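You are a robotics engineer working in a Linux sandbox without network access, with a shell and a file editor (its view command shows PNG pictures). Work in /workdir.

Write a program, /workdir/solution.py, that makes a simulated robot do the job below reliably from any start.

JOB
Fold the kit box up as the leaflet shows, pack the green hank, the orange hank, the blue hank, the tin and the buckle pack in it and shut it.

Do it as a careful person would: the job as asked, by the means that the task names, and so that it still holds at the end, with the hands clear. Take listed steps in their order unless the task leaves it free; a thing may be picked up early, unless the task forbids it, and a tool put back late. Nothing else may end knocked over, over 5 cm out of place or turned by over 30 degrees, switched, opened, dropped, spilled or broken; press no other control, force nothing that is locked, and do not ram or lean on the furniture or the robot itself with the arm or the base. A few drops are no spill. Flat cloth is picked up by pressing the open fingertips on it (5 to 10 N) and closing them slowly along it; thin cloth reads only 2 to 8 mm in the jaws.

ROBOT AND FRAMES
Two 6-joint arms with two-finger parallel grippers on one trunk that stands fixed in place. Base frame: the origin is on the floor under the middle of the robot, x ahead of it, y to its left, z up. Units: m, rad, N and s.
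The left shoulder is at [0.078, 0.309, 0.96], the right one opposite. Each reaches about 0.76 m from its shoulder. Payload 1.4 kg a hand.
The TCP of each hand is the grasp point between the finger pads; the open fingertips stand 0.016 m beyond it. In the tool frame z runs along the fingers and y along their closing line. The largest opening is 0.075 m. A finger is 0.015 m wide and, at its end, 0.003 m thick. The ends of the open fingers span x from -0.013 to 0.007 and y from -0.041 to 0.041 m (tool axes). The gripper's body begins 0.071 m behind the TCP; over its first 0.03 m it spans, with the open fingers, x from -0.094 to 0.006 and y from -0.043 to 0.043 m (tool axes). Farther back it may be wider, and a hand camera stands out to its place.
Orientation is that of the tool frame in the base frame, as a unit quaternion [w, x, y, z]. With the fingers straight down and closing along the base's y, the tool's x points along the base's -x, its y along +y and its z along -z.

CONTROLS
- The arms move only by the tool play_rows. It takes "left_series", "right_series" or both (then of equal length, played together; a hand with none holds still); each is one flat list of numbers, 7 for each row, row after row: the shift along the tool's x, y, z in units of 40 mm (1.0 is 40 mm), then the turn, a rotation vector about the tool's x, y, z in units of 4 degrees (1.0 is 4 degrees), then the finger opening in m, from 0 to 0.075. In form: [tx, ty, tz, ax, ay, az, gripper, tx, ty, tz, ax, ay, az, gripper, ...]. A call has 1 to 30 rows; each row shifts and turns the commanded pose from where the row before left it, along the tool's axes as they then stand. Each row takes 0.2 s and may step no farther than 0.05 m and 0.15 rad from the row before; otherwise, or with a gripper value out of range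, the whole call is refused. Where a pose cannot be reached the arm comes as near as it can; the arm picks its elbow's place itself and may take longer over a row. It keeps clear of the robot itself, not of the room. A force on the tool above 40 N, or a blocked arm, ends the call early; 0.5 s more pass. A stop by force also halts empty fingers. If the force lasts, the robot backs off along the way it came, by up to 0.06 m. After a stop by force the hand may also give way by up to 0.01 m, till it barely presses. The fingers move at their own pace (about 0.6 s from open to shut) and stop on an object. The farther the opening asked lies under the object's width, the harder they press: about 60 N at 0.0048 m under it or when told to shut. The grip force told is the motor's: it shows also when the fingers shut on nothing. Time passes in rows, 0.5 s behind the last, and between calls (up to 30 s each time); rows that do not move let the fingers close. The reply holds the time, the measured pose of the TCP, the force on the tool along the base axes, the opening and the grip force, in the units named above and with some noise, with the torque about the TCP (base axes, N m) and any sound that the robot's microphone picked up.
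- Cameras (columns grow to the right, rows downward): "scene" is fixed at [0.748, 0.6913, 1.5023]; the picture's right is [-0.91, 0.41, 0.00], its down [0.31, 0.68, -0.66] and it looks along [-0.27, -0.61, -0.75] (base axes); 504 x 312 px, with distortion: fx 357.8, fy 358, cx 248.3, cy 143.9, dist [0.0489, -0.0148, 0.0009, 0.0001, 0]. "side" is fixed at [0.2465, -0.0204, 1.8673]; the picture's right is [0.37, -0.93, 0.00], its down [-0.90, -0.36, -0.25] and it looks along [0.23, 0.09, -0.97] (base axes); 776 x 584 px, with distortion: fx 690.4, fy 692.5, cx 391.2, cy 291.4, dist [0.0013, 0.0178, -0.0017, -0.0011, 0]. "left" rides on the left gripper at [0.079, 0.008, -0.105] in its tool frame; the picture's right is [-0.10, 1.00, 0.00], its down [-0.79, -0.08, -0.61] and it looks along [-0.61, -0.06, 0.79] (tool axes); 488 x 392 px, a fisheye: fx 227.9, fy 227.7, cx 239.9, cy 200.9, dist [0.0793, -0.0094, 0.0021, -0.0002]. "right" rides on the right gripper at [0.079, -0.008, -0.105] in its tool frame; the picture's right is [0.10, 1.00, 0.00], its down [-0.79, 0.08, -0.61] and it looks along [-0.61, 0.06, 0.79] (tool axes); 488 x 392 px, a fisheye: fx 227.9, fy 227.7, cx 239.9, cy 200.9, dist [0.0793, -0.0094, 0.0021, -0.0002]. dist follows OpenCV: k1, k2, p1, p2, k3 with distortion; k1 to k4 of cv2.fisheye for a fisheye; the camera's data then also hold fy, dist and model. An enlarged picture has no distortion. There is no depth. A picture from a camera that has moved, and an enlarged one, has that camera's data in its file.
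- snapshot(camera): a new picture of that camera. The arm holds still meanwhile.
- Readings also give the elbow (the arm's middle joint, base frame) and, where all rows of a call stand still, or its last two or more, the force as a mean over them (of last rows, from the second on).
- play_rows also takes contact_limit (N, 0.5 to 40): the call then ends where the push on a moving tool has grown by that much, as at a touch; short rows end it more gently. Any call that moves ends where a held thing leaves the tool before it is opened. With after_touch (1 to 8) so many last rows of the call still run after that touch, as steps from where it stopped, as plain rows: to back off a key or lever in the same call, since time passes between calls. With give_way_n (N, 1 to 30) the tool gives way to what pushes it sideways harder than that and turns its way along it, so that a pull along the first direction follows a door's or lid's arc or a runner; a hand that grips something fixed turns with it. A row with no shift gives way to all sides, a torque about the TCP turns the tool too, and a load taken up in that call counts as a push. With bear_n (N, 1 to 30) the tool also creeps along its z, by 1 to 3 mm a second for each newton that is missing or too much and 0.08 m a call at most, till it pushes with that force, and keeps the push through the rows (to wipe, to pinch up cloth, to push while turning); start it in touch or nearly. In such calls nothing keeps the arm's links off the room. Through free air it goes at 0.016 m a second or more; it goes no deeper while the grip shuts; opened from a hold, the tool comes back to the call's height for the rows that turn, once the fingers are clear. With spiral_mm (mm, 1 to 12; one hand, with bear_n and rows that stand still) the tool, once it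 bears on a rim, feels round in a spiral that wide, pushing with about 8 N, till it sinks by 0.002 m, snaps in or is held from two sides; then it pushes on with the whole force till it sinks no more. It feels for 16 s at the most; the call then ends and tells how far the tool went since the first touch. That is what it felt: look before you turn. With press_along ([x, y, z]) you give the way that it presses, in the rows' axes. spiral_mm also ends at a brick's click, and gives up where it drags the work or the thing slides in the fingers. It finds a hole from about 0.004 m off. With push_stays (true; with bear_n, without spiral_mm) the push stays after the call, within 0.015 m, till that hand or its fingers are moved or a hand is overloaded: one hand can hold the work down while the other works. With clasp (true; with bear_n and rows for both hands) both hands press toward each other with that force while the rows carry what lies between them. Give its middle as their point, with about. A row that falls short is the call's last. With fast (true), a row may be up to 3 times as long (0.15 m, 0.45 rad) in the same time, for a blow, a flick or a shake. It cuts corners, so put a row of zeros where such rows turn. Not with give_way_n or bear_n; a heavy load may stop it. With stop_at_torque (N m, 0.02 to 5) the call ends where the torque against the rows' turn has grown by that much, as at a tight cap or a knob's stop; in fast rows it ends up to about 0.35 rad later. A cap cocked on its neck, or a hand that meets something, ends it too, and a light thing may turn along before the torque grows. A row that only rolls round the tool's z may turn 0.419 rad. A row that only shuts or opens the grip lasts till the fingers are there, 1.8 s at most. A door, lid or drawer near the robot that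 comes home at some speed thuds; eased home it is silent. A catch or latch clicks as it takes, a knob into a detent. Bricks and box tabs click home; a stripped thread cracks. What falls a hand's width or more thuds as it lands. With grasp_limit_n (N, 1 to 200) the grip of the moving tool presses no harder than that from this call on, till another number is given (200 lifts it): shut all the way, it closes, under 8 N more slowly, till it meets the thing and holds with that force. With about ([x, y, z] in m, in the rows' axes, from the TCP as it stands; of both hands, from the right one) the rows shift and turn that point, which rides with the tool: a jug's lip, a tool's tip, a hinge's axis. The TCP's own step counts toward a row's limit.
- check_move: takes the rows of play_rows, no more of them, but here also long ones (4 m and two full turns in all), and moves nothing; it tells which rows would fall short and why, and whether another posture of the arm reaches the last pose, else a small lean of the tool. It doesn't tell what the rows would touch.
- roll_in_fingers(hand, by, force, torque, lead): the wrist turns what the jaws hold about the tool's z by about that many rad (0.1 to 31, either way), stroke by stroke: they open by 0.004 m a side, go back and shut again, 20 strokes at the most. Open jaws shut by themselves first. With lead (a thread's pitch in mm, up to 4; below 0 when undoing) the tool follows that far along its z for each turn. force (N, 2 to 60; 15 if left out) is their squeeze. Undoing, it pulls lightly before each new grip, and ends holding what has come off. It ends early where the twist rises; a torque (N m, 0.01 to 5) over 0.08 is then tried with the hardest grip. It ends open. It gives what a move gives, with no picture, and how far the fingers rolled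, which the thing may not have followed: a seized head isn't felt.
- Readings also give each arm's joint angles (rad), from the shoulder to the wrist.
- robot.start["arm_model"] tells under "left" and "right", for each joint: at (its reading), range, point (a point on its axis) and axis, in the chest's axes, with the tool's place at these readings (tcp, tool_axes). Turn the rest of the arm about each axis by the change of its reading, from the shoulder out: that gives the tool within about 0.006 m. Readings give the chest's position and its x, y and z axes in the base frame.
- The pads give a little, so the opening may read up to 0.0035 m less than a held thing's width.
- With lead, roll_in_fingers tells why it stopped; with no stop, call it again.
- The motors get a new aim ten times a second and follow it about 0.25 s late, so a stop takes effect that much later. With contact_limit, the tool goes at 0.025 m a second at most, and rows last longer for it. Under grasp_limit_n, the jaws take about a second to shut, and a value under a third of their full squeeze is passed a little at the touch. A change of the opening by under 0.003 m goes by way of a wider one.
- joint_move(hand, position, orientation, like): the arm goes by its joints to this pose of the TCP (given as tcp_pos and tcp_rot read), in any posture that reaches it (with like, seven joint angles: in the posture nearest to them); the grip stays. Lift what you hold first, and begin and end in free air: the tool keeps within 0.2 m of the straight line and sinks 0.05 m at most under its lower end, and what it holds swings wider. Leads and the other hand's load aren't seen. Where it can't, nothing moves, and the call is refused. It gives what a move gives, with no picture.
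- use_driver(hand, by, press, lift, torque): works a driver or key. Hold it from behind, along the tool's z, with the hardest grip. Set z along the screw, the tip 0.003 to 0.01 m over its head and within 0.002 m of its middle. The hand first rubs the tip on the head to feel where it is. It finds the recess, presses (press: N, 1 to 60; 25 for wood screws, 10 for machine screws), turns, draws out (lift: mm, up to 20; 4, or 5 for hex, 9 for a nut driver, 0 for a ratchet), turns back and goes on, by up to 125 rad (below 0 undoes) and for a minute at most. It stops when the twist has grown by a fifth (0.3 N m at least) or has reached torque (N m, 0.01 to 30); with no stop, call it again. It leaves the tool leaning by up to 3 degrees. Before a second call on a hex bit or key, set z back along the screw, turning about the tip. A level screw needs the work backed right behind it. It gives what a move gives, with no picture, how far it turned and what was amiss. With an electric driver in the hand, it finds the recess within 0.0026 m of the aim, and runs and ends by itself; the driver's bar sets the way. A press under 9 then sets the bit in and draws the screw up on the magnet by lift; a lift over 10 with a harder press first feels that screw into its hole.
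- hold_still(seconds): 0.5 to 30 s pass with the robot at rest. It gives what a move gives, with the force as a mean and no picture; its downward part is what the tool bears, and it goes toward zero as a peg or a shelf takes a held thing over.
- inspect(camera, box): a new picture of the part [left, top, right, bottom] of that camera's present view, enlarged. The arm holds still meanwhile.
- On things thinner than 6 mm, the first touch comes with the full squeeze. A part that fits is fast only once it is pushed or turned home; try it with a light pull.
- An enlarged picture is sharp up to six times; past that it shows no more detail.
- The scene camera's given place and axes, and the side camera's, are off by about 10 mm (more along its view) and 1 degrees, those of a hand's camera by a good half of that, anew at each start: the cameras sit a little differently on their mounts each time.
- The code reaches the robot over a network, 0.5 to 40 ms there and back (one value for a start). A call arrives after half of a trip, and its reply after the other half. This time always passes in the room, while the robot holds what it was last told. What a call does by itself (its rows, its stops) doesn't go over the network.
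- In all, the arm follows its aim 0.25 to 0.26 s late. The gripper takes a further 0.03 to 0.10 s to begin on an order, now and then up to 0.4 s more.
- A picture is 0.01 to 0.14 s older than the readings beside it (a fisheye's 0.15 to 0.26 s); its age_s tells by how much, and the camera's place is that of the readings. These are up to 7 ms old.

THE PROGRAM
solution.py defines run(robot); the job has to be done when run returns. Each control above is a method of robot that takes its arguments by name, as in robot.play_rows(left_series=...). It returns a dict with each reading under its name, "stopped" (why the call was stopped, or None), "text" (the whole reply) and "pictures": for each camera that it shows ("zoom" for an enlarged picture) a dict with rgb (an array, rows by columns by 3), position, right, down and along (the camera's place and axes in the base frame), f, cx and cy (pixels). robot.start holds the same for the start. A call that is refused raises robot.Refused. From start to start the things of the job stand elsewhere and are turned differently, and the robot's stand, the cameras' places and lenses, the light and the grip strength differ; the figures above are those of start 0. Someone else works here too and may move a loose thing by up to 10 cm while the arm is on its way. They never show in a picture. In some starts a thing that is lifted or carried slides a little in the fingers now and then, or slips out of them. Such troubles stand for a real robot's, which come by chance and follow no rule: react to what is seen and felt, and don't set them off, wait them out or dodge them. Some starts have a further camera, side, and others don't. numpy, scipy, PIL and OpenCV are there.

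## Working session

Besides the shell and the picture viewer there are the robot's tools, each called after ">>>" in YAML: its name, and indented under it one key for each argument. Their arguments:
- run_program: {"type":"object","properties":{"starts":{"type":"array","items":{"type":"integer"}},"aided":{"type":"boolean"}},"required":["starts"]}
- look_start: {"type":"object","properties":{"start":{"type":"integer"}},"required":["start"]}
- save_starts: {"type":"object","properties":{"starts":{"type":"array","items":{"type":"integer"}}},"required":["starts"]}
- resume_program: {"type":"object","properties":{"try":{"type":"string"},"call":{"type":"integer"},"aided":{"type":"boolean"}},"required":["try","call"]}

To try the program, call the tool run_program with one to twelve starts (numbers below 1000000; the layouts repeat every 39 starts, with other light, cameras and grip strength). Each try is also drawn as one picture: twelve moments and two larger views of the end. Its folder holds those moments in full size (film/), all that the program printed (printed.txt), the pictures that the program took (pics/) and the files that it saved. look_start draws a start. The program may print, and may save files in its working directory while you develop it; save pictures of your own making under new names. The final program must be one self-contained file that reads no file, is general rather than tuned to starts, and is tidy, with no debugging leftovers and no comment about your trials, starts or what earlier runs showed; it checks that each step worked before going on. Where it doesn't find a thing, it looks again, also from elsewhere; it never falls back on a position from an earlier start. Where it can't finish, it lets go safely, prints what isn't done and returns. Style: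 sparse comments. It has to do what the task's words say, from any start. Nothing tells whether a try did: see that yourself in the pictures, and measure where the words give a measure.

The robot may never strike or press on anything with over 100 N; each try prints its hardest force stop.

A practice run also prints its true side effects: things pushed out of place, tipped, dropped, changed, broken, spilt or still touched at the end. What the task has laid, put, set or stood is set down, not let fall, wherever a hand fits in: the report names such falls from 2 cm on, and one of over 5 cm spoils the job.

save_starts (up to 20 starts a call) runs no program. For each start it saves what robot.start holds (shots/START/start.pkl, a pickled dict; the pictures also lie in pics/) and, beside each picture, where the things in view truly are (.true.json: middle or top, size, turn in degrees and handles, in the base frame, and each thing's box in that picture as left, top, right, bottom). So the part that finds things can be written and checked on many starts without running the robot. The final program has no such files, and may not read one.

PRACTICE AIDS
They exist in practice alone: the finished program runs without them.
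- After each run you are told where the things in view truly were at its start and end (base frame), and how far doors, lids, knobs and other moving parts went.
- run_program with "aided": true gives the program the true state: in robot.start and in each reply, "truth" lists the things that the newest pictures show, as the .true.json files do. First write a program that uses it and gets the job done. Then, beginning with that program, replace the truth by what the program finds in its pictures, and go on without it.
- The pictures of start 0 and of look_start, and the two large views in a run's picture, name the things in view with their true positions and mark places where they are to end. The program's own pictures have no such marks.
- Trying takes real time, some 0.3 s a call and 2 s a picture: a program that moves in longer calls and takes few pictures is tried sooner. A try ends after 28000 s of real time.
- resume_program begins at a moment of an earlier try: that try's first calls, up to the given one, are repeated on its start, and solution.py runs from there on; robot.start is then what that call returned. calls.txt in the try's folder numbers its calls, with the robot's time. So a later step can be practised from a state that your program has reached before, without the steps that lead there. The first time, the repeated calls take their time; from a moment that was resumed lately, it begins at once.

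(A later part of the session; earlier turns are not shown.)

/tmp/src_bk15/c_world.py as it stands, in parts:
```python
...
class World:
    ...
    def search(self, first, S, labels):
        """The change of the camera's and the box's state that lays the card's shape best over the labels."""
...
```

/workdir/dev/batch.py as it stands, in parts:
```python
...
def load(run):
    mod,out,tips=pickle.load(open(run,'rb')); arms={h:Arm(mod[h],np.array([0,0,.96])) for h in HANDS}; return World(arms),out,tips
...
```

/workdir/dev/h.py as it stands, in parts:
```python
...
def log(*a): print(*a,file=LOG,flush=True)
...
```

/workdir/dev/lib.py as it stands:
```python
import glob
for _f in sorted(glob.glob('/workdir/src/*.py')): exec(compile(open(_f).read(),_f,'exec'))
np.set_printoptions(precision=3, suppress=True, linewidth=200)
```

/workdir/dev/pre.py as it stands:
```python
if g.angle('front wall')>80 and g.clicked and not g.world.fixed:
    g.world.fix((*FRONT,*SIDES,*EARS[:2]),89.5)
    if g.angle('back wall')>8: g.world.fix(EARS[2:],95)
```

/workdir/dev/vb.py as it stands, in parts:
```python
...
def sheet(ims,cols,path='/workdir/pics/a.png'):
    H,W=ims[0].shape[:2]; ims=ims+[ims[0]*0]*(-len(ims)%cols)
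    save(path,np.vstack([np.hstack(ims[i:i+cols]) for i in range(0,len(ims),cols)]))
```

```bash
cd /workdir; python3 - <<'E'
import glob,re
for d in sorted(glob.glob('runs/1[01]*_start*')+glob.glob('runs/09*_start*')):
    try: L=open(d+'/log.txt').read().split('\n')
    except: continue
    out=[]
    for l in L:
        w=l.split()
        if len(w)>2 and w[0]=='pack': 
            m=re.search(r'\(([^)]*)\)',l)
            out.append('| '+w[1][:3]+' ['+m.group(1).replace(' ','')+']')
        elif len(w)>2 and w[1] in('grip','carried','down') :
            m=re.search(r'w ([\d.]+) g',l); z=re.search(r'tip \S+ \S+ (\S+)',l)
            out.append(w[1][0]+m.group(1)+('@'+z.group(1) if w[1]!='carried' else ''))
        elif w and w[0]=='WHY' and 'left the' in l: out.append('LEFT')
    if out: print(d[5:],' '.join(out))
E
cat dev/h.py | head -120
```

```text
090_start4 | tin [90,-1,28,0,0,0] | tin [90,-1,28,0,0,0] | buc [0,-1,40,0,15,-12] g40.2@7 c37.3 d35.9@13 | buc [0,1,-15,0,0,-12] | gre [0,1,0,0,0,0] g30.0@0 c27.6 d27.6@3 | ora [0,-1,15,0,0,0] g28.1@2 c27.4 d27.4@4 | blu [0,1,-28,0,0,-12] g30.5@5 c30.4 d30.2@11 | tin [120,-1,40,0,0,0] | buc [0,1,-15,0,-15,0] | buc [0,1,-28,0,0,12] | buc [0,-1,28,0,0,12] | buc [0,-1,15,0,0,12] | buc [0,-1,15,0,0,12] | buc [0,-1,15,0,-30,0]
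092_start1 LEFT | gre [0,-1,28,0,0,0] g27.8@2 c27.5 d27.3@5 | ora [0,1,0,0,0,0] g27.7@-1 c27.6 d27.6@2 | blu [0,1,-15,0,0,0] g27.8@1 c27.5 d27.5@3 | tin [0,1,-28,0,0,0] g40.2@3 c0.0 d0.0@5 | buc [0,1,-28,0,0,0] g35.6@3 c35.4 d35.4@4 | tin [30,1,-40,0,0,0] g39.9@3 c0.0 d0.0@9 | tin [0,1,-40,0,0,0] g40.1@4 c38.4 d37.9@10
092_start17 | gre [0,1,15,0,0,-12] g30.1@5 c30.4 d30.4@13 | ora [0,1,0,0,0,0] g27.5@-1 c27.5 d27.5@2 | blu [0,1,-15,0,-30,-12] | blu [0,1,-15,0,30,24] g32.4@13 c29.9 d29.8@20 | tin [0,1,0,0,0,0] g40.0@-1 c40.0 d40.0@2 | buc [0,1,15,0,-15,12] g37.9@7 c37.9 d37.8@25 | tin [120,1,0,0,0,-12] g40.0@12 c40.0 d40.0@14 | tin [120,1,0,0,0,0] g39.9@4 c39.9 d39.9@3 | tin [60,1,-15,0,0,-12] g39.8@11 c39.8 d39.9@12 | tin [30,1,0,0,0,-12] g30.4@23 c0.0 d0.0@19 | tin [120,-1,28,0,0,0] g40.2@6 c40.2 d40.1@13 | tin [120,1,0,0,0,-12] g40.2@10 c40.2 d40.0@9 | tin [120,1,0,0,0,-12] g39.7@12 c39.7 d39.7@11 | tin [120,1,15,0,0,-12] g39.6@11 c39.6 d39.6@10
092_start36 | gre [0,-1,15,0,-15,0] g29.7@2 c29.1 d27.8@5 | ora [0,-1,-15,-0.018,0,0] | ora [0,-1,-15,0,0,0] g28.0@2 c27.9 d27.9@10 | blu [0,1,-15,0,0,0] g27.7@2 c27.7 d27.7@4 | tin [0,1,-15,0,0,0] g40.1@1 c40.0 d40.0@24 | buc [0,1,-15,0,0,0] g35.8@2 c35.8 d35.8@4
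092_start6 | gre [0,1,-15,0.018,0,0] g27.9@1 c27.8 d27.8@4 | ora [0,-1,15,0,0,0] g27.7@1 c27.8 d27.8@4 | blu [0,1,-15,0,0,0] g27.8@1 c27.6 d27.6@4 | tin [150,-1,15,0,0,0] g40.1@1 c39.2 d39.2@4 | buc [0,-1,0,0,0,0] g35.5@-1 c35.5 d35.5@4 LEFT
094_start1 d0.0@74
095_start6 d0.0@67
096_start13 | gre [0,-1,28,0,0,0] g27.1@2 c27.1 d27.1@6 | ora [0,1,-15,0,0,0] g27.6@1 c27.6 d27.6@4 | blu [0,1,0,0,0,0] g27.9@-0 c27.6 d27.6@2 | tin [150,-1,15,0,0,0] g38.5@1 c38.5 d38.5@4 | buc [0,1,-15,0,0,0] g35.7@2 c35.7 d35.7@4 | tin [120,-1,-15,0,0,0] g40.0@9 LEFT d0.2@14
096_start2 | gre [0,1,0,0,0,0] g27.7@-1 c27.7 d27.7@3 | ora [0,-1,28,0,0,0] g27.6@2 c27.6 d27.6@5 | blu [0,1,-15,0.018,0,0] g27.6@1 c27.6 d27.6@4 | tin [90,-1,28,0,0,0] g40.1@2 d40.1@1 | tin [90,-1,28,0,0,0] g40.2@2 d39.8@1 | buc [0,-1,15,0,15,0] g0.0@2 | buc [0,-1,15,0,15,0] | tin [120,-1,40,0,0,0] g0.2@2 | tin [30,1,0,0,0,-12] | buc [0,-1,15,0,0,0] g35.6@1 c35.6 d35.6@4 | tin [90,-1,40,0,0,-12] g39.7@8 c39.7 d39.5@12 | gre [0,1,0,0,15,-12] g35.2@6 d32.4@6 | gre [0,1,0,0,0,-12] g33.1@6 c33.1 d30.4@7 d0.0@68
096_start8 LEFT LEFT LEFT LEFT | gre [0,-1,15,0,0,0] g27.6@1 c27.7 d27.7@3 | ora [0,-1,15,0,0,0] g28.1@1 c27.4 d27.4@4 | blu [0,-1,15,0,0,0] g27.7@1 c27.6 d27.6@4 | tin [0,1,-15,0,0,0] g39.0@2 c38.8 d38.8@4 | buc [0,-1,15,0,0,0] g35.4@1 c35.4 d35.4@4 d0.0@78 d0.0@68 d0.0@69 d0.0@66 d0.0@68 d0.0@68
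100_start8 d66.2@55
101_start117 | gre [0,-1,0,0,0,0] g27.7@-1 c27.7 d27.7@8 | ora [0,-1,0,0,0,0] g27.4@-1 c27.4 d27.4@3 | blu [0,-1,15,0,0,-12] g30.4@6 c30.3 d30.0@10 | tin [0,1,-28,0,0,0] g40.1@2 c39.9 d39.9@5 | buc [0,1,-28,0,0,0] g35.6@2 c35.3 d35.3@5 d66.3@54
101_start142 | gre [0,1,-15,0,0,-12] g29.6@4 c29.6 d29.5@9 | ora [0,1,0,0,0,0] g27.2@-0 c27.2 d27.2@2 | blu [0,-1,15,0,0,0] g27.2@1 c27.2 d27.2@3 | tin [120,-1,0,0,0,0] g40.0@-1 c40.0 d40.0@2 | buc [0,1,-28,0,0,-12] g38.1@7 c38.1 d37.7@12 d66.2@55 d66.2@53 d66.6@52
101_start149 | gre [0,1,-15,-0.018,0,0] g27.5@1 c27.3 d27.3@4 | ora [0,-1,28,0,0,12] g30.0@6 c29.8 d29.3@10 | blu [0,-1,15,0,0,0] g27.2@1 c27.2 d27.2@4 | tin [0,1,-28,0,0,0] g40.4@2 c40.0 d40.0@5 | buc [0,1,-28,0,-15,-12] g38.4@9 c37.6 d35.3@7 d0.0@52
103_start159 | gre [0,-1,0,0,0,0] g27.6@-0 c27.6 d27.6@3 | ora [0,-1,15,0,0,12] g30.3@5 c30.1 d27.8@5 | blu [0,1,-15,0,0,0] g27.3@1 c27.4 d27.4@4 | tin [0,1,-28,0,0,0] g40.3@2 c40.3 d40.3@5 | buc [0,1,-28,0,0,0] g35.5@2 c35.5 d35.5@5 d66.7@53
103_start160 | gre [0,1,0,0,0,0] g27.5@-0 c27.5 d27.5@3 | ora [0,-1,15,0,0,0] g27.3@1 c27.3 d27.3@4 | blu [0,1,-15,0,-15,-12] g32.9@7 c30.8 d30.6@12 | tin [120,-1,40,0,0,0] g39.2@3 c39.4 d39.1@9 | buc [0,-1,40,0,0,-24] g0.0@18 | buc [0,-1,40,0,0,-24]
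103_start161 | gre [0,1,0,0,0,0] g27.4@-1 c27.4 d27.4@3 | ora [0,1,-40,0,-15,-24] g32.0@14 c32.0 d31.2@22 | blu [0,1,-28,0,0,0] g27.4@3 c27.5 d27.5@5 | tin [0,1,-15,0,0,0] g39.8@1 c39.8 d39.8@4 | buc [0,-1,15,0,0,0] g35.3@2 c35.3 d35.3@4
103_start163 | gre [0,-1,0,0,-15,0] g28.5@-1 c28.5 d27.8@2 | ora [0,-1,0,0,0,0] g27.5@-1 c27.6 d27.6@2 | blu [0,1,-28,0,0,0] g27.6@2 c27.6 d27.6@5 | tin [0,1,-15,0,0,0] g39.9@0 c39.9 d39.9@3 | buc [0,1,-15,0,15,0] g37.0@1 c37.0 d37.0@4 d66.4@56
103_start165 | gre [0,1,0,0,0,-12] g30.1@5 c30.0 d30.0@9 | ora [0,1,0,0,0,0] g27.4@-0 c27.4 d27.4@2 | blu [0,-1,15,0,0,0] | blu [0,1,-28,0,0,12] | tin [0,1,-28,0,0,0] g0.0@3 | tin [0,1,-28,0,0,0] | buc [0,1,28,0,30,-12] | blu [0,1,-28,0,0,12] g29.7@6 c29.7 d29.6@12 | tin [0,1,-28,0,0,0] g40.1@3 c40.1 d40.1@5
103_start180 | gre [0,1,15,0,0,0] g27.8@1 c27.8 d27.8@11 | ora [0,1,0,0,0,0] g27.6@-0 c27.6 d27.6@4 | blu [0,1,-15,0,-15,0] g28.8@1 c28.9 d27.9@5 | tin [0,1,0,0,0,0] g39.8@-1 c39.8 d39.8@21 | buc [0,1,-15,0,-15,0] g35.3@2 c35.3 d35.3@24 d66.5@54
103_start189 | gre [0,1,-15,0,0,0] g27.5@1 c27.6 d27.6@4 | ora [0,1,15,0,0,-12] g30.1@6 c29.9 d29.9@11 | blu [0,1,-40,0,0,-24] g32.1@14 c32.0 d31.4@19 | tin [0,1,-40,0,0,0] g40.3@3 c40.3 d40.3@8 | buc [0,1,-28,0,0,0] g35.6@3 c35.6 d35.6@6 d65.9@55
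104_start166 LEFT | gre [0,-1,28,0,0,0] g27.7@3 c27.4 d27.4@5 | ora [0,1,0,0,0,0] g27.8@0 c26.9 d26.9@19 | blu [0,1,-15,0,0,0] g27.5@-1 c27.5 d27.5@5 | tin [0,1,0,0,0,0] g40.2@-0 c40.2 d40.2@3 | buc [0,-1,-15,0,0,0] g35.4@0 c35.4 d35.4@19 d65.8@56
104_start167 | gre [0,-1,0,0,0,0] g27.4@0 c27.4 d27.4@3 | ora [0,1,0,0,0,0] g27.5@0 c27.5 d27.5@3 | blu [0,1,-15,0,0,0] g0.1@1 | blu [0,1,-15,0,0,0] | tin [90,1,0,0,0,0] g39.9@1 c39.9 d39.9@3 | buc [0,1,-28,0,0,0] g35.5@3 c35.5 d35.5@4 | blu [0,1,-15,0,0,0] g27.7@1 c27.6 d27.6@3 d66.0@53
104_start168 | gre [0,1,0,0,0,0] g27.5@-1 c27.5 d27.5@2 | ora [0,1,0,0,15,-15] g31.1@10 c27.9 d27.8@14 | blu [0,1,-15,0,-15,-8] g32.9@5 c31.3 d30.7@9 | tin [120,-1,0,0,0,0] g39.8@-1 c39.8 d39.8@2 | buc [0,1,-15,0,0,-8] g36.7@4 c36.7 d35.8@7 d65.9@55
104_start170 | gre [0,1,0,0,0,0] g27.2@-0 c27.2 d27.2@3 | ora [0,-1,0,0,0,-8] g29.1@3 c29.1 d27.8@4 | blu [0,1,-15,0,0,0] g27.5@2 c27.3 d27.3@4 | tin [0,1,0,0,0,-8] g39.8@4 c39.8 d39.8@9 | buc [0,-1,15,0,15,0] g35.5@2 c35.5 d35.5@4 d66.4@54
104_start199 | gre [0,1,0,0,0,0] g27.6@-0 c27.5 d27.5@3 | ora [0,-1,15,0,0,0] g27.6@1 c27.6 d27.6@8 | blu [0,1,-28,0,-15,-8] g30.0@7 c29.9 d27.8@8 | tin [90,-1,38,0,0,0] g39.8@3 c39.8 d39.8@8 | buc [0,-1,38,0,0,-15] g38.4@10 c38.4 d37.0@13 d66.1@57 d66.5@53 d66.0@65 d65.8@54 d66.3@56
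104_start200 | gre [0,1,0,0,0,0] g27.2@-0 c27.2 d27.2@3 | ora [0,1,-45,0,-15,-15] g0.0@8 | ora [0,1,-38,0,-15,-15] | blu [0,1,-28,0,0,0] g27.5@3 c27.3 d27.3@6 | tin [0,1,-15,0,0,0] g40.0@1 c40.0 d40.0@7 | buc [0,-1,15,0,0,0] g35.7@2 c35.4 d35.4@7 | ora [0,1,-28,0,-15,-8] g29.7@6 c29.5 d27.8@8 d66.5@53
104_start232 | gre [0,-1,0,0,0,0] g27.7@1 c27.7 d27.7@3 | ora [0,1,15,0,15,8] g30.3@5 c30.5 d30.4@11 | blu [0,1,-28,0,0,0] g27.6@2 c27.5 d27.5@5 | tin [0,1,0,0,0,0] g40.2@0 c40.2 d40.2@3 | buc [0,-1,15,0,0,0] g35.3@1 c35.3 d35.3@4 d66.3@57
105_start243 | buc [0,1,0,0,0,0] g35.5@-1 c35.8 d35.8@-2 | gre [0,1,0,0,0,-8] g29.2@3 c29.2 d29.1@8 | ora [0,1,0,0,0,0] g27.6@-0 c27.6 d27.6@3 | blu [0,-1,15,0,0,0] g27.4@1 c27.4 d27.4@4 | tin [0,1,-28,0,0,0] g39.9@3 c39.9 d39.9@5 | buc [0,1,-28,0,15,0] g36.3@2 c36.4 d36.1@5 d66.3@56
105_start249 | gre [0,1,0,0,0,0] g27.7@-0 c27.6 d27.6@3 | ora [0,-1,28,0,0,8] g28.3@5 c28.5 d28.1@8 | blu [0,1,-15,0,-15,0] g31.4@1 c30.5 d30.3@5 | tin [0,1,-15,0,0,0] g39.7@2 c39.7 d39.7@5 | buc [0,1,-28,0,0,0] g35.8@3 c35.5 d35.5@6 d66.0@59
105_start250 | buc [0,-1,0,0,0,0] g35.7@0 c35.7 d35.7@2 | gre [0,-1,15,0,0,0] g27.6@2 c27.6 d27.6@4 | ora [0,1,0,0,0,0] g27.6@-1 c27.6 d27.6@3 | blu [0,1,-28,0,0,0] g27.5@2 c27.5 d27.5@4 | tin [30,1,0,0,0,0] g40.2@-1 c40.2 d40.2@3 | buc [0,-1,28,0,0,0] g35.5@2 c35.7 d35.7@6 d66.4@53
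105_start252 | gre [0,1,-28,0,0,-8] g29.7@5 c29.6 d27.8@6 | ora [0,1,0,0,0,0] g27.6@0 c27.5 d27.8@2 | blu [0,-1,28,0,0,0] g27.2@2 c27.2 d27.2@6 | tin [30,1,0,0,0,0] g40.4@0 c40.4 d40.4@3 | buc [0,-1,28,0,0,0] g35.6@2 c35.6 d35.6@5 d66.5@55
105_start253 | buc [0,-1,-28,0,-15,-15] g0.1@10 | buc [0,-1,-28,0,-15,-15] | gre [0,-1,0,0,0,8] g29.2@6 c29.1 d28.9@9 | ora [0,-1,0,0,0,0] g27.6@-0 c27.8 d27.8@2 | blu [0,1,-15,0,0,0] g27.5@1 c27.5 d27.5@5 | tin [30,1,0,0,0,0] g39.6@-1 c39.6 d39.6@1 | buc [0,-1,-15,0,0,-8] g36.9@5 c37.0 d37.0@24 d66.2@55
105_start254 | gre [0,-1,0,0,0,0] | gre [0,-1,0,0,0,0] g27.4@-0 c27.4 d27.4@3 | ora [0,-1,38,0,0,0] g27.7@3 c27.7 d27.7@6 | blu [0,1,-15,0,0,0] g27.4@2 c27.4 d27.4@5 | tin [0,1,-15,0,0,0] g40.1@1 c40.1 d40.1@4 | buc [0,1,-28,0,0,0] g35.1@3 c35.5 d35.5@11 d66.8@54
105_start255 | gre [0,1,0,0,0,0] g27.6@-0 c27.4 d27.4@2 | ora [0,1,0,0,0,0] g27.8@-0 c27.8 d27.8@2 | blu [0,1,-15,0,0,0] g27.6@1 c27.5 d27.5@3 | tin [90,-1,38,0,0,0] g40.0@3 c40.0 d40.0@7 | buc [0,-1,28,0,0,0] g35.7@3 c35.4 d35.4@5 d65.9@54
105_start256 | gre [0,-1,0,0,0,0] g27.9@-1 c27.4 d27.4@2 | ora [0,1,-15,0,0,0] g27.6@1 c27.6 d27.6@4 | blu [0,-1,15,0,15,0] | blu [0,-1,15,0,0,0] g27.6@2 c27.6 d27.6@5 | tin [30,1,0,0,0,0] g39.5@-0 c39.5 d39.5@2 | buc [0,-1,28,0,0,8] g37.0@6 c37.0 d36.7@10 d66.2@60 d66.4@54
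108_start1045 LEFT | gre [0,1,0,0,0,0] g27.6@1 c27.6 d27.6@3 | blu [0,1,-15,0,0,0] g27.8@1 c27.8 d27.8@3 | tin [30,1,0,0,0,0] g40.1@-0 c39.8 d39.8@5 | buc [0,1,-15,0,0,-8] | buc [0,1,-15,0,0,8] g37.2@3 c35.4 d35.5@7
108_start1084 | gre [0,1,0,0,0,0] g27.7@-0 c27.4 d27.4@2 | blu [0,1,-15,0,0,0] g27.4@1 c27.4 d27.4@7 | tin [30,1,0,0,0,0] g40.3@-1 c40.2 d40.2@2 | buc [0,-1,28,0,15,0] g37.5@2 c37.5 d37.2@5
108_start1089 | gre [0,-1,15,0,-15,0] g28.7@1 c28.3 d27.8@5 | gre [0,-1,0,0,0,0] g27.6@2 c27.6 d27.6@2 | ora [0,-1,28,-0.018,0,0] g27.6@3 c27.6 d27.6@5 | blu [0,1,-15,0,0,0] g27.4@0 c27.4 d27.4@4 | tin [30,1,-28,0,0,0] g40.1@2 c40.0 d40.0@25 | buc [0,1,-15,0,0,0] g35.5@1 c35.4 d35.4@3 d0.0@57
110_start1045 | gre [0,1,0,0,0,0] g0.1@-0 | gre [0,1,0,0,0,0] | gre [0,1,0,0,0,0] g27.3@-0 c27.3 d27.3@3 | ora [0,1,0,0,0,0] g27.2@0 c27.2 d27.2@3 | blu [0,1,-15,0,0,0] g27.5@1 c27.5 d27.5@3 | tin [0,1,0,0,0,0] g39.7@-0 c39.7 d39.7@3 | buc [0,1,-15,0,0,-8] | buc [0,1,-15,0,0,8] g36.7@6 c36.7 d36.3@9 d66.2@61
110_start1050 | gre [0,-1,28,-0.018,-15,8] g32.3@6 c27.5 d27.5@15 | ora [0,-1,28,0.018,0,0] g27.7@3 c27.7 d27.7@5 | blu [0,1,0,0,0,0] g27.3@-1 c27.3 d27.3@2 | tin [30,1,-28,0,0,0] g39.9@3 c39.9 d39.9@24 | buc [0,1,-15,0,0,0] g35.6@1 c35.6 d35.6@22 d0.1@56
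110_start166 | gre [0,-1,28,0,0,0] g27.6@3 c27.0 d27.0@8 | ora [0,1,0,0,0,0] g27.8@1 c27.8 d27.8@7 | blu [0,1,-15,0,0,0] g27.3@-0 c27.3 d27.3@3 | tin [0,1,0,0,0,0] g40.1@0 LEFT | tin [30,1,0,0,0,0] g40.1@0 c40.1 d40.1@3 | buc [0,-1,0,0,0,0] g35.6@-1 c35.6 d35.6@1 d66.3@54
110_start253 | gre [0,-1,0,0,0,8] g29.2@5 c29.0 d28.9@7 | ora [0,-1,0,0,0,0] g27.1@-0 c27.1 d27.1@3 | blu [0,1,-15,0,0,0] g27.5@1 c27.5 d27.5@5 | tin [120,-1,0,0,0,0] g39.9@-2 c39.9 d39.9@1 | buc [0,-1,15,0,0,8] g36.9@5 c36.9 d37.1@9 d66.4@57
113_start1127 | gre [0,1,0,0,0,0] g20.0@0 c17.0 LEFT | ora [0,1,0,0,0,0] g27.5@0 c27.5 d27.5@27 | blu [0,-1,0,0,0,0] g27.4@-0 c27.4 d27.4@2 | tin [150,-1,0,0,0,0] g40.4@1 c40.1 d40.1@3 | buc [0,-1,15,0,15,-8] g40.0@4 c38.8 d37.4@7
113_start1128 | gre [0,-1,28,0,-30,8] g39.3@6 | gre [0,-1,28,-0.018,-15,8] g34.8@5 c31.6 d31.0@10 | ora [0,-1,28,0.018,0,0] | ora [0,-1,28,0.018,15,-8] | ora [0,-1,28,0.018,0,0] g27.8@3 c27.6 d27.6@5 | blu [0,1,0,0,0,0] g27.7@-1 c27.4 d27.4@21 | tin [30,1,-28,0,0,0] g40.0@2 c40.2 d40.2@5 | buc [0,1,-15,0,0,0] g35.7@1 c35.7 d35.7@4 d0.1@57
113_start1135 | gre [0,1,0,0,0,0] g27.5@0 c27.4 d27.4@3 | ora [0,-1,15,0,0,0] g27.5@1 c27.5 d27.5@4 | blu [0,1,-28,0,-15,-8] g30.9@5 c29.2 d27.9@9 | tin [90,-1,38,0,0,0] g38.8@3 c38.1 d38.1@6 | buc [0,-1,38,0,0,-15] g37.9@8 c37.5 d37.4@16 d66.3@54
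113_start1139 | gre [0,-1,15,0,0,0] g27.5@1 c27.5 d27.5@4 | ora [0,-1,15,0,0,0] g27.7@0 c27.7 d27.6@4 | blu [0,-1,15,0,0,0] g27.8@2 c27.7 d27.7@4 | tin [0,1,-15,0,0,0] g40.4@1 c40.4 d40.4@4 | buc [0,-1,15,0,0,0] g35.6@2 c35.6 d35.6@4 d66.1@54
# development harness: logging, checkpoints
import sys,os,pickle,glob,time
exec(open('/workdir/dev/lib.py').read())
import types; sys.modules['job']=types.ModuleType('job'); Place.__module__='job'; sys.modules['job'].Place=Place
LOG=open('log.txt','a') if 'runs' in os.getcwd() else sys.stdout
def log(*a): print(*a,file=LOG,flush=True)
def save(path,rgb): cv2.imwrite(path,np.ascontiguousarray(rgb[...,::-1]))
def draw(c,places,k=1,col=(0,255,0)):
    im=cv2.resize(c['rgb'],None,fx=k,fy=k,interpolation=cv2.INTER_CUBIC)
    for n,(R,t) in places.items():
        P=np.c_[PANELS[n].outline,np.full(len(PANELS[n].outline),CARD/2)]@R.T+t
        Q=np.concatenate([np.linspace(a,b,8) for a,b in zip(P,np.roll(P,-1,0))])
        u=(project(c,Q)+.5)*k-.5
        cv2.polylines(im,[np.round(u*16).clip(-1e6,1e6).astype(np.int32)],True,col,1,cv2.LINE_AA,4)
    return im
def truth(g):
    T=g.reply.get('truth') or []
    return {t['name'][8:]:round(t['now']) for t in T if 'now' in t and t['name'].startswith('kit') and abs(t['now'])>.6},[(*t['centre'][:2],t['yaw'],t['tilt']) for t in T if t['name']=='kit box']
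f1=lambda v:' '.join('%.0f'%x for x in v)
def state(g,tag,hs=HANDS):
    R0,t0=g.world.frame(); out=['%.0f'%g.reply['t'],tag]; o=np.array([0,0,TIP])
    for h in hs:
        p,R=g.pose(h); a,B=g.world.tool(h,g.aim[h])
        out+=[h[0].upper(),'tip',f1(R0.T@(p+R@o-t0)*1e3),'| miss',f1(R0.T@(a+B@o-p-R@o)*1e3),'| F',f1(R0.T@np.array(g.reply[h+'_contact_force'])),'| w %.1f g %.0f'%(g.opening(h)*1e3,g.reply[h+'_grip_force'])]
    if os.path.exists('/workdir/JE'): out+=['je',deg(g.sent(hs[0])-g.q[hs[0]]).round(1)]
    out+=[l for l in g.reply['text'].split('\n') if not l.startswith(('left','right','chest','t:'))]
    if 'truth' in g.reply: out+=truth(g)
    log(*out)
def keep(g,tag=''):
    os.makedirs('st',exist_ok=True); d={k:v for k,v in g.__dict__.items() if k not in('robot','world','arms','reply')}; d['fixed']=g.world.fixed; d['table']=g.world.table
    pickle.dump((d,g.world.x,g.world.P,g.robot.start.get('arm_model')),open('st/%.1f.pkl'%g.reply['t'],'wb')); log('keep',tag,'t',g.reply['t'],'call',getattr(g.robot,'n','?'))
class Count:
    def __init__(s,robot,n): s.robot=robot; s.start=robot.start; s.Refused=robot.Refused; s.n=n; s.t=robot.start['t']
    def __getattr__(s,name):
        f=getattr(s.robot,name)
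        def call(**k):
            r=f(**k); s.n+=1; return r
        return call
def resume(robot,run,cls,n=0):
    f=min(glob.glob(f'/workdir/runs/{run if run[-1]==chr(47) else run+chr(42)}/st/*.pkl'),key=lambda x:abs(float(os.path.basename(x)[:-4])-robot.start['t'])); log('from',f,robot.start['t'])
    d,x,P,m=pickle.load(open(f,'rb')); robot.start['arm_model']=m; robot.start.setdefault('chest position',[0,0,.96])
    g=cls(Count(robot,n)); g.__dict__.update(d); g.world.x,g.world.P=x,P; g.world.fixed=d.get('fixed',set()); g.world.table=d.get('table',g.world.table); return g
NS=[0]
def show(g,v,k=1):
    NS[0]+=1; os.makedirs('my',exist_ok=True); save('my/%03d.png'%NS[0],draw(g.world.camera(v)[0],g.world.places(),k))
    pickle.dump((v,g.world.x,g.world.P,g.reply.get('truth'),getattr(g.world,'prior',None)),open('my/%03d.pkl'%NS[0],'wb'))
def peek(g,at,half=50,cam='side'):
    c=pickle.load(open('/workdir/shots/%d/start.pkl'%int(os.getcwd().split('start')[-1].split('_')[0]),'rb'))['pictures'][cam]; R0,t0=g.world.frame()
    u=project(c,R0@mm(at)+t0); H,W=c['rgb'].shape[:2]; hy=half*H/W; x=np.clip(u[0],half,W-half); y=np.clip(u[1],hy,H-hy)
    z=g.robot.inspect(camera=cam,box=[int(x-half),int(y-hy),int(x+half),int(y+hy)])['pictures']['zoom']
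    NS[0]+=1; os.makedirs('my',exist_ok=True); save('my/%03d.png'%NS[0],z['rgb'])
_fit=World.fit
def _fit2(w,v): w.prior=(w.x.copy(),w.P.copy()); return _fit(w,v)
World.fit=_fit2
class Dev(Job):
    def go(s,goals,*a):
        super().go(goals,*a); s.record(goals)
    def record(s,goals):
        with open('arrivals.txt','a') as f:
            for h in goals: print(s.reply['t'],HANDS.index(h),*np.r_[s.aim[h],s.lead[h],s.q[h]].round(4),file=f)
    def seen(s,v,m): show(s,v); log('  look',NS[0],v['hand'],'%.2f'%m,{k:round(a) for k,a in s.world.angles().items() if abs(a)>1},s.world.x[BOX:BOX+3]*[1e3,1e3,57.3])
    def trace(s,tag,h,*a):
        if a and isinstance(a[0],Stroke): k=a[0]; log('  stroke',k.name,'flip',k.flip,'lean',k.lean,'tilt',k.tilt,'along',k.along,'pin %.1f shut %.1f'%(k.pin*1e3,k.shut*1e3))
        if tag.startswith('KEEP'):
            if 'truth' in s.robot.start: full(s,tag)
            return keep(s,tag)
        state(s,tag,[h] if h else HANDS)
def calib(g,b):
    w=g.world; w.x[BOX:BOX+3]=b
    for k,(p,yaw,pitch,roll) in enumerate([([.36,.2,.95],35,0,0),([.46,.17,.86],0,28,17),([.42,.16,.84],75,6,-17)]):
        g.go({h:Key(np.array(p)*[1,sg,1]+[0,.03,0],turn(EZ,-sg*yaw)@expm(rad([sg*roll,-pitch,0]))@DOWN,OPEN) for h,sg in zip(HANDS,(1,-1))})
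        for h in HANDS:
            v=g.view(h); w.see_fingertips(v); g.seen(v,w.fit(v))
def zoomhand(g,h,box=(150,120,330,260)):
    z=g.robot.inspect(camera=h,box=list(box))['pictures']['zoom']; NS[0]+=1; os.makedirs('my',exist_ok=True); save('my/%03d.png'%NS[0],z['rgb'])
def spy(g,h,c,at,half=40):
    R0,t0=g.world.frame(); u=project(c,R0@mm(at)+t0); x=np.clip(u[0],half,488-half); y=np.clip(u[1],half*.7,392-half*.7); zoomhand(g,h,[int(x-half),int(y-half*.7),int(x+half),int(y+half*.7)])
def bk(g,tip,z,y,w=0.,F=(0,0,0)):
    R0,t0=g.world.frame(); return fingertip(R0@mm(tip)+t0,R0@axes(np.array(z,float),np.array(y,float)),w,R0@np.array(F,float))
class Null:
    def __init__(s,r): s.start=r.start; s.Refused=r.Refused
    def __getattr__(s,n): return lambda **k:{**s.start,'stopped':None,'text':''}
def full(g,tag,cam='side'):
    r=g.robot.snapshot(camera=cam); NS[0]+=1; os.makedirs('my',exist_ok=True); save('my/%03d.png'%NS[0],r['pictures'][cam]['rgb'])
    if 'truth' in r: g.reply['truth']=r['truth']
    state(g,tag)

def attempt(g,*steps):
    import traceback
    try:
        for n in steps: getattr(g,n)()
        log('ALL DONE')
    except Trouble as e: log('GAVE UP',e)
    except Exception: log(traceback.format_exc())
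    g.leave(); full(g,'end','scene')
STEPS=('survey','bend_inner_wall','raise_sides','fold_ears','close_front','fold_lid','pack','shut')
```

```bash
cd /workdir; ls runs/113_start1127 runs/113_start1127/film; sed -n 270,280p runs/113_start1127/log.txt | cut -c1-150; grep -n "^5[78][0-9]\|t=5[789]" runs/113_start1127/calls.txt | head -5; awk 'NR>=490 && NR<=530' runs/113_start1127/calls.txt | cut -c1-200; cat dev/res.py dev/sheet.py
```

```text
runs/113_start1127:
arrivals.txt
calls.txt
film
film.png
log.txt
my
pics
printed.txt
solution.py
st

runs/113_start1127/film:
00_0s.png
01_39s.png
02_95s.png
03_137s.png
04_195s.png
05_307s.png
06_427s.png
07_660s.png
08_772s.png
09_902s.png
10_1112s.png
11_1180s.png
  look 101 left 0.83 {'front wall': 90, 'wall top': 90, 'inner wall': 90, 'back wall': 18, 'lid': -1, 'flap': 58, 'left side': 90, 'left front ear': 9
570 KEEP raised L tip -91 206 146 | miss -0 -0 1 | F -1 -2 -2 | w 40.3 g 0 R tip -3 -25 1 | miss 1 5 2 | F 1 1 21 | w 0.0 g 38 {'inner wall': 91, 'fro
keep KEEP raised t 570.5 call 427
pack green hank right 0.19 (0, 1, 0, 0, 0, 0) 0.15 ((-62, 4), 90, 1, np.int64(0), 0)
spot green hank 0.96 [ 0.26 -0.27] 75
583 grip R tip -157 -226 0 | miss 2 2 2 | F -2 0 5 | w 20.0 g 17 {'left front ear': 90, 'lid flap': 58, 'front wall': 90, 'inner wall': 91, 'wall top'
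  look 103 right 0.74 {'front wall': 90, 'wall top': 89, 'inner wall': 90, 'back wall': 18, 'flap': 58, 'left side': 90, 'left front ear': 90, 'left b
588 carried R tip -62 6 90 | miss 1 -2 4 | F 0 1 0 | w 17.0 g 18 {'left side': 89, 'left back ear': 94, 'left front ear': 90, 'wall top': 88, 'inner w
WHY ['stopped in row 4 (right hand): the held thing left the tool; the commanded pose is now the measured one']
TROUBLE pack the things stopped in row 4 (right hand): the held thing left the tool; the commanded pose is now the measured one
  look 104 right 0.95 {'front wall': 90, 'wall top': 89, 'inner wall': 90, 'back wall': 17, 'flap': 57, 'left side': 90, 'left front ear': 90, 'left b
570:570 669.0 s check_move
571:571 670.5 s play_rows
572:572 670.5 s snapshot
573:573 670.6 s snapshot
574:574 670.6 s check_move
490 623.0 s check_move
491 624.7 s play_rows
492 624.7 s snapshot
493 624.7 s snapshot
494 624.7 s check_move
495 626.4 s play_rows
496 626.4 s snapshot
497 626.4 s snapshot
498 626.5 s check_move
499 628.2 s play_rows
500 628.2 s snapshot
501 628.2 s snapshot
502 629.8 s check_move
503 631.7 s play_rows
504 631.7 s snapshot
505 631.7 s snapshot
506 631.8 s check_move
507 633.2 s play_rows
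508 633.3 s snapshot
509 633.3 s snapshot
510 633.3 s check_move
511 634.8 s play_rows
512 634.8 s snapshot
513 634.8 s snapshot
514 637.3 s check_move
515 638.8 s play_rows
516 638.8 s snapshot
517 638.8 s snapshot
518 638.9 s check_move
519 640.6 s play_rows
520 640.6 s snapshot
521 640.6 s snapshot
522 641.5 s check_move
523 643.2 s play_rows
524 643.2 s snapshot
525 643.2 s snapshot
526 643.3 s check_move
527 645.0 s play_rows
528 645.0 s snapshot
529 645.0 s snapshot
530 645.0 s check_move
exec(open('/workdir/dev/h.py').read())
NEXT={'bent':2,'side':2,'ear':3,'lifted':4,'tray':5,'wing':5,'flap':5,'raised':6,'hank':6,'tin':6,'pack':6,'packed':7}
def run(robot):
    import re
    st=os.getcwd().split('start')[-1].split('_')[0].split('/')[0]; t=robot.start['t']; best=None
    for f in glob.glob(f'/workdir/runs/*_start{st}/log.txt'):
        for m in re.finditer(r'^keep KEEP (.*) t ([\d.]+) call (\d+)',open(f).read(),re.M):
            e=(abs(float(m[2])-t),-NEXT.get(m[1].split()[-1],0),f.split('/')[-2],m[1],int(m[3]))
            best=min(best or e,e)
    log('resume',best); g=resume(robot,best[2]+'/',Dev,best[4])
    if os.path.exists('/workdir/dev/pre.py'): exec(open('/workdir/dev/pre.py').read(),{**globals(),'g':g})
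    k=-best[1]; last=int(open('/workdir/LAST').read()) if os.path.exists('/workdir/LAST') else 8
    attempt(g,*STEPS[k:max(last,k+1)])
import cv2,numpy as np,glob,sys
run,a,b=sys.argv[1],int(sys.argv[2]),int(sys.argv[3])
n=lambda f:int(f.split('/')[-1].split('_')[0])
fs=[f for f in sorted(glob.glob(f'runs/{run}/pics/*.png'),key=n) if a<=n(f)<=b][:12]
ims=[cv2.resize(cv2.putText(cv2.imread(f),f.split('/')[-1],(5,20),0,.6,(0,255,0),2),None,fx=.8,fy=.8,interpolation=cv2.INTER_AREA) for f in fs]
ims+=[ims[0]*0]*(-len(ims)%4)
cv2.imwrite('my/sheet.png',np.vstack([np.hstack(ims[i:i+4]) for i in range(0,len(ims),4)]))
```

```bash
cd /workdir; python3 - <<'E'
import pickle,cv2,numpy as np
ims=[]
for n in (102,103,104,105):
    try:
        v,x,P,T,_=pickle.load(open('runs/113_start1127/my/%03d.pkl'%n,'rb'))
    except Exception as e:
        print(n,e); continue
    print(n,[(t['name'],t.get('centre'),t.get('yaw'),t.get('tilt')) for t in T if 'green' in t['name']])
E
ls runs/113_start1127/pics | sort -n | sed -n 150,185p; awk 'NR>=425 && NR<=452' runs/113_start1127/calls.txt
```

```text
102 [Errno 2] No such file or directory: 'runs/113_start1127/my/102.pkl'
103 [('green hank', [0.342, 0.025, 0.839], 106.0, 5)]
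104 [('green hank', [0.331, 0.013, 0.787], 136.0, 69)]
105 [('green hank', [0.331, 0.013, 0.787], 136.0, 69)]
304_left.png
311_left.json
311_left.png
314_right.json
314_right.png
319_right.json
319_right.png
320_side.json
320_side.png
325_left.json
325_left.png
329_left.json
329_left.png
334_left.json
334_left.png
338_right.json
338_right.png
351_right.json
351_right.png
352_side.json
352_side.png
357_left.json
357_left.png
362_left.json
362_left.png
367_left.json
367_left.png
372_left.json
372_left.png
378_right.json
378_right.png
381_left.json
381_left.png
385_left.json
385_left.png
386_left.json
425 570.5 s play_rows
426 570.5 s snapshot
427 570.7 s snapshot
428 573.0 s play_rows
429 573.1 s check_move
430 573.1 s check_move
431 573.2 s check_move
432 575.7 s play_rows
433 575.7 s snapshot
434 577.5 s play_rows
435 578.2 s play_rows
436 580.1 s play_rows
437 582.0 s play_rows
438 583.0 s hold_still
439 584.5 s play_rows
440 584.5 s check_move
441 588.4 s play_rows
442 588.4 s snapshot
443 590.3 s play_rows
444 593.0 s play_rows
445 593.7 s joint_move
446 594.7 s hold_still
447 597.2 s play_rows
448 597.9 s joint_move
449 598.9 s hold_still
450 598.9 s check_move
451 601.5 s play_rows
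452 601.5 s snapshot
```

```bash
cd /workdir; python3 - <<'E'
import cv2,numpy as np,pickle
ims=[cv2.imread('runs/113_start1127/pics/%s.png'%n) for n in ('433_right','442_right','452_right','453_left') if cv2.imread('runs/113_start1127/pics/%s.png'%n) is not None]
print(len(ims))
cv2.imwrite('my/sheet.png',np.hstack(ims[:3]))
for n in (100,101):
    v,x,P,T,_=pickle.load(open('runs/113_start1127/my/%03d.pkl'%n,'rb'))
    print(n,[(t['name'],t.get('centre'),t.get('yaw'),t.get('tilt')) for t in T if 'green' in t['name']])
E
grep -m3 "spot green" runs/113_start1127/log.txt; sed -n 275p runs/113_start1127/log.txt | cut -c1-900
```

```text
0
spot green hank 0.69 [ 0.258 -0.272] 75
spot green hank 0.96 [ 0.26 -0.27] 75
spot green hank 0.38 [ 0.334 -0.016] 63
583 grip R tip -157 -226 0 | miss 2 2 2 | F -2 0 5 | w 20.0 g 17 {'left front ear': 90, 'lid flap': 58, 'front wall': 90, 'inner wall': 91, 'wall top': 88, 'left side': 89, 'left lid wing': 91, 'lid': -1, 'right front ear': 90} [(0.413, -0.046, 0.0, 0)][ WARN:0@0.007] global loadsave.cpp:275 findDecoder imread_('runs/113_start1127/pics/433_right.png'): can't open/read file: check file path/integrity
[ WARN:0@0.007] global loadsave.cpp:275 findDecoder imread_('runs/113_start1127/pics/442_right.png'): can't open/read file: check file path/integrity
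[ WARN:0@0.007] global loadsave.cpp:275 findDecoder imread_('runs/113_start1127/pics/452_right.png'): can't open/read file: check file path/integrity
[ WARN:0@0.007] global loadsave.cpp:275 findDecoder imread_('runs/113_start1127/pics/453_left.png'): can't open/read file: check file path/integrity
Traceback (most recent call last):
  File "<stdin>", line 4, in <module>
ValueError: need at least one array to concatenate
```

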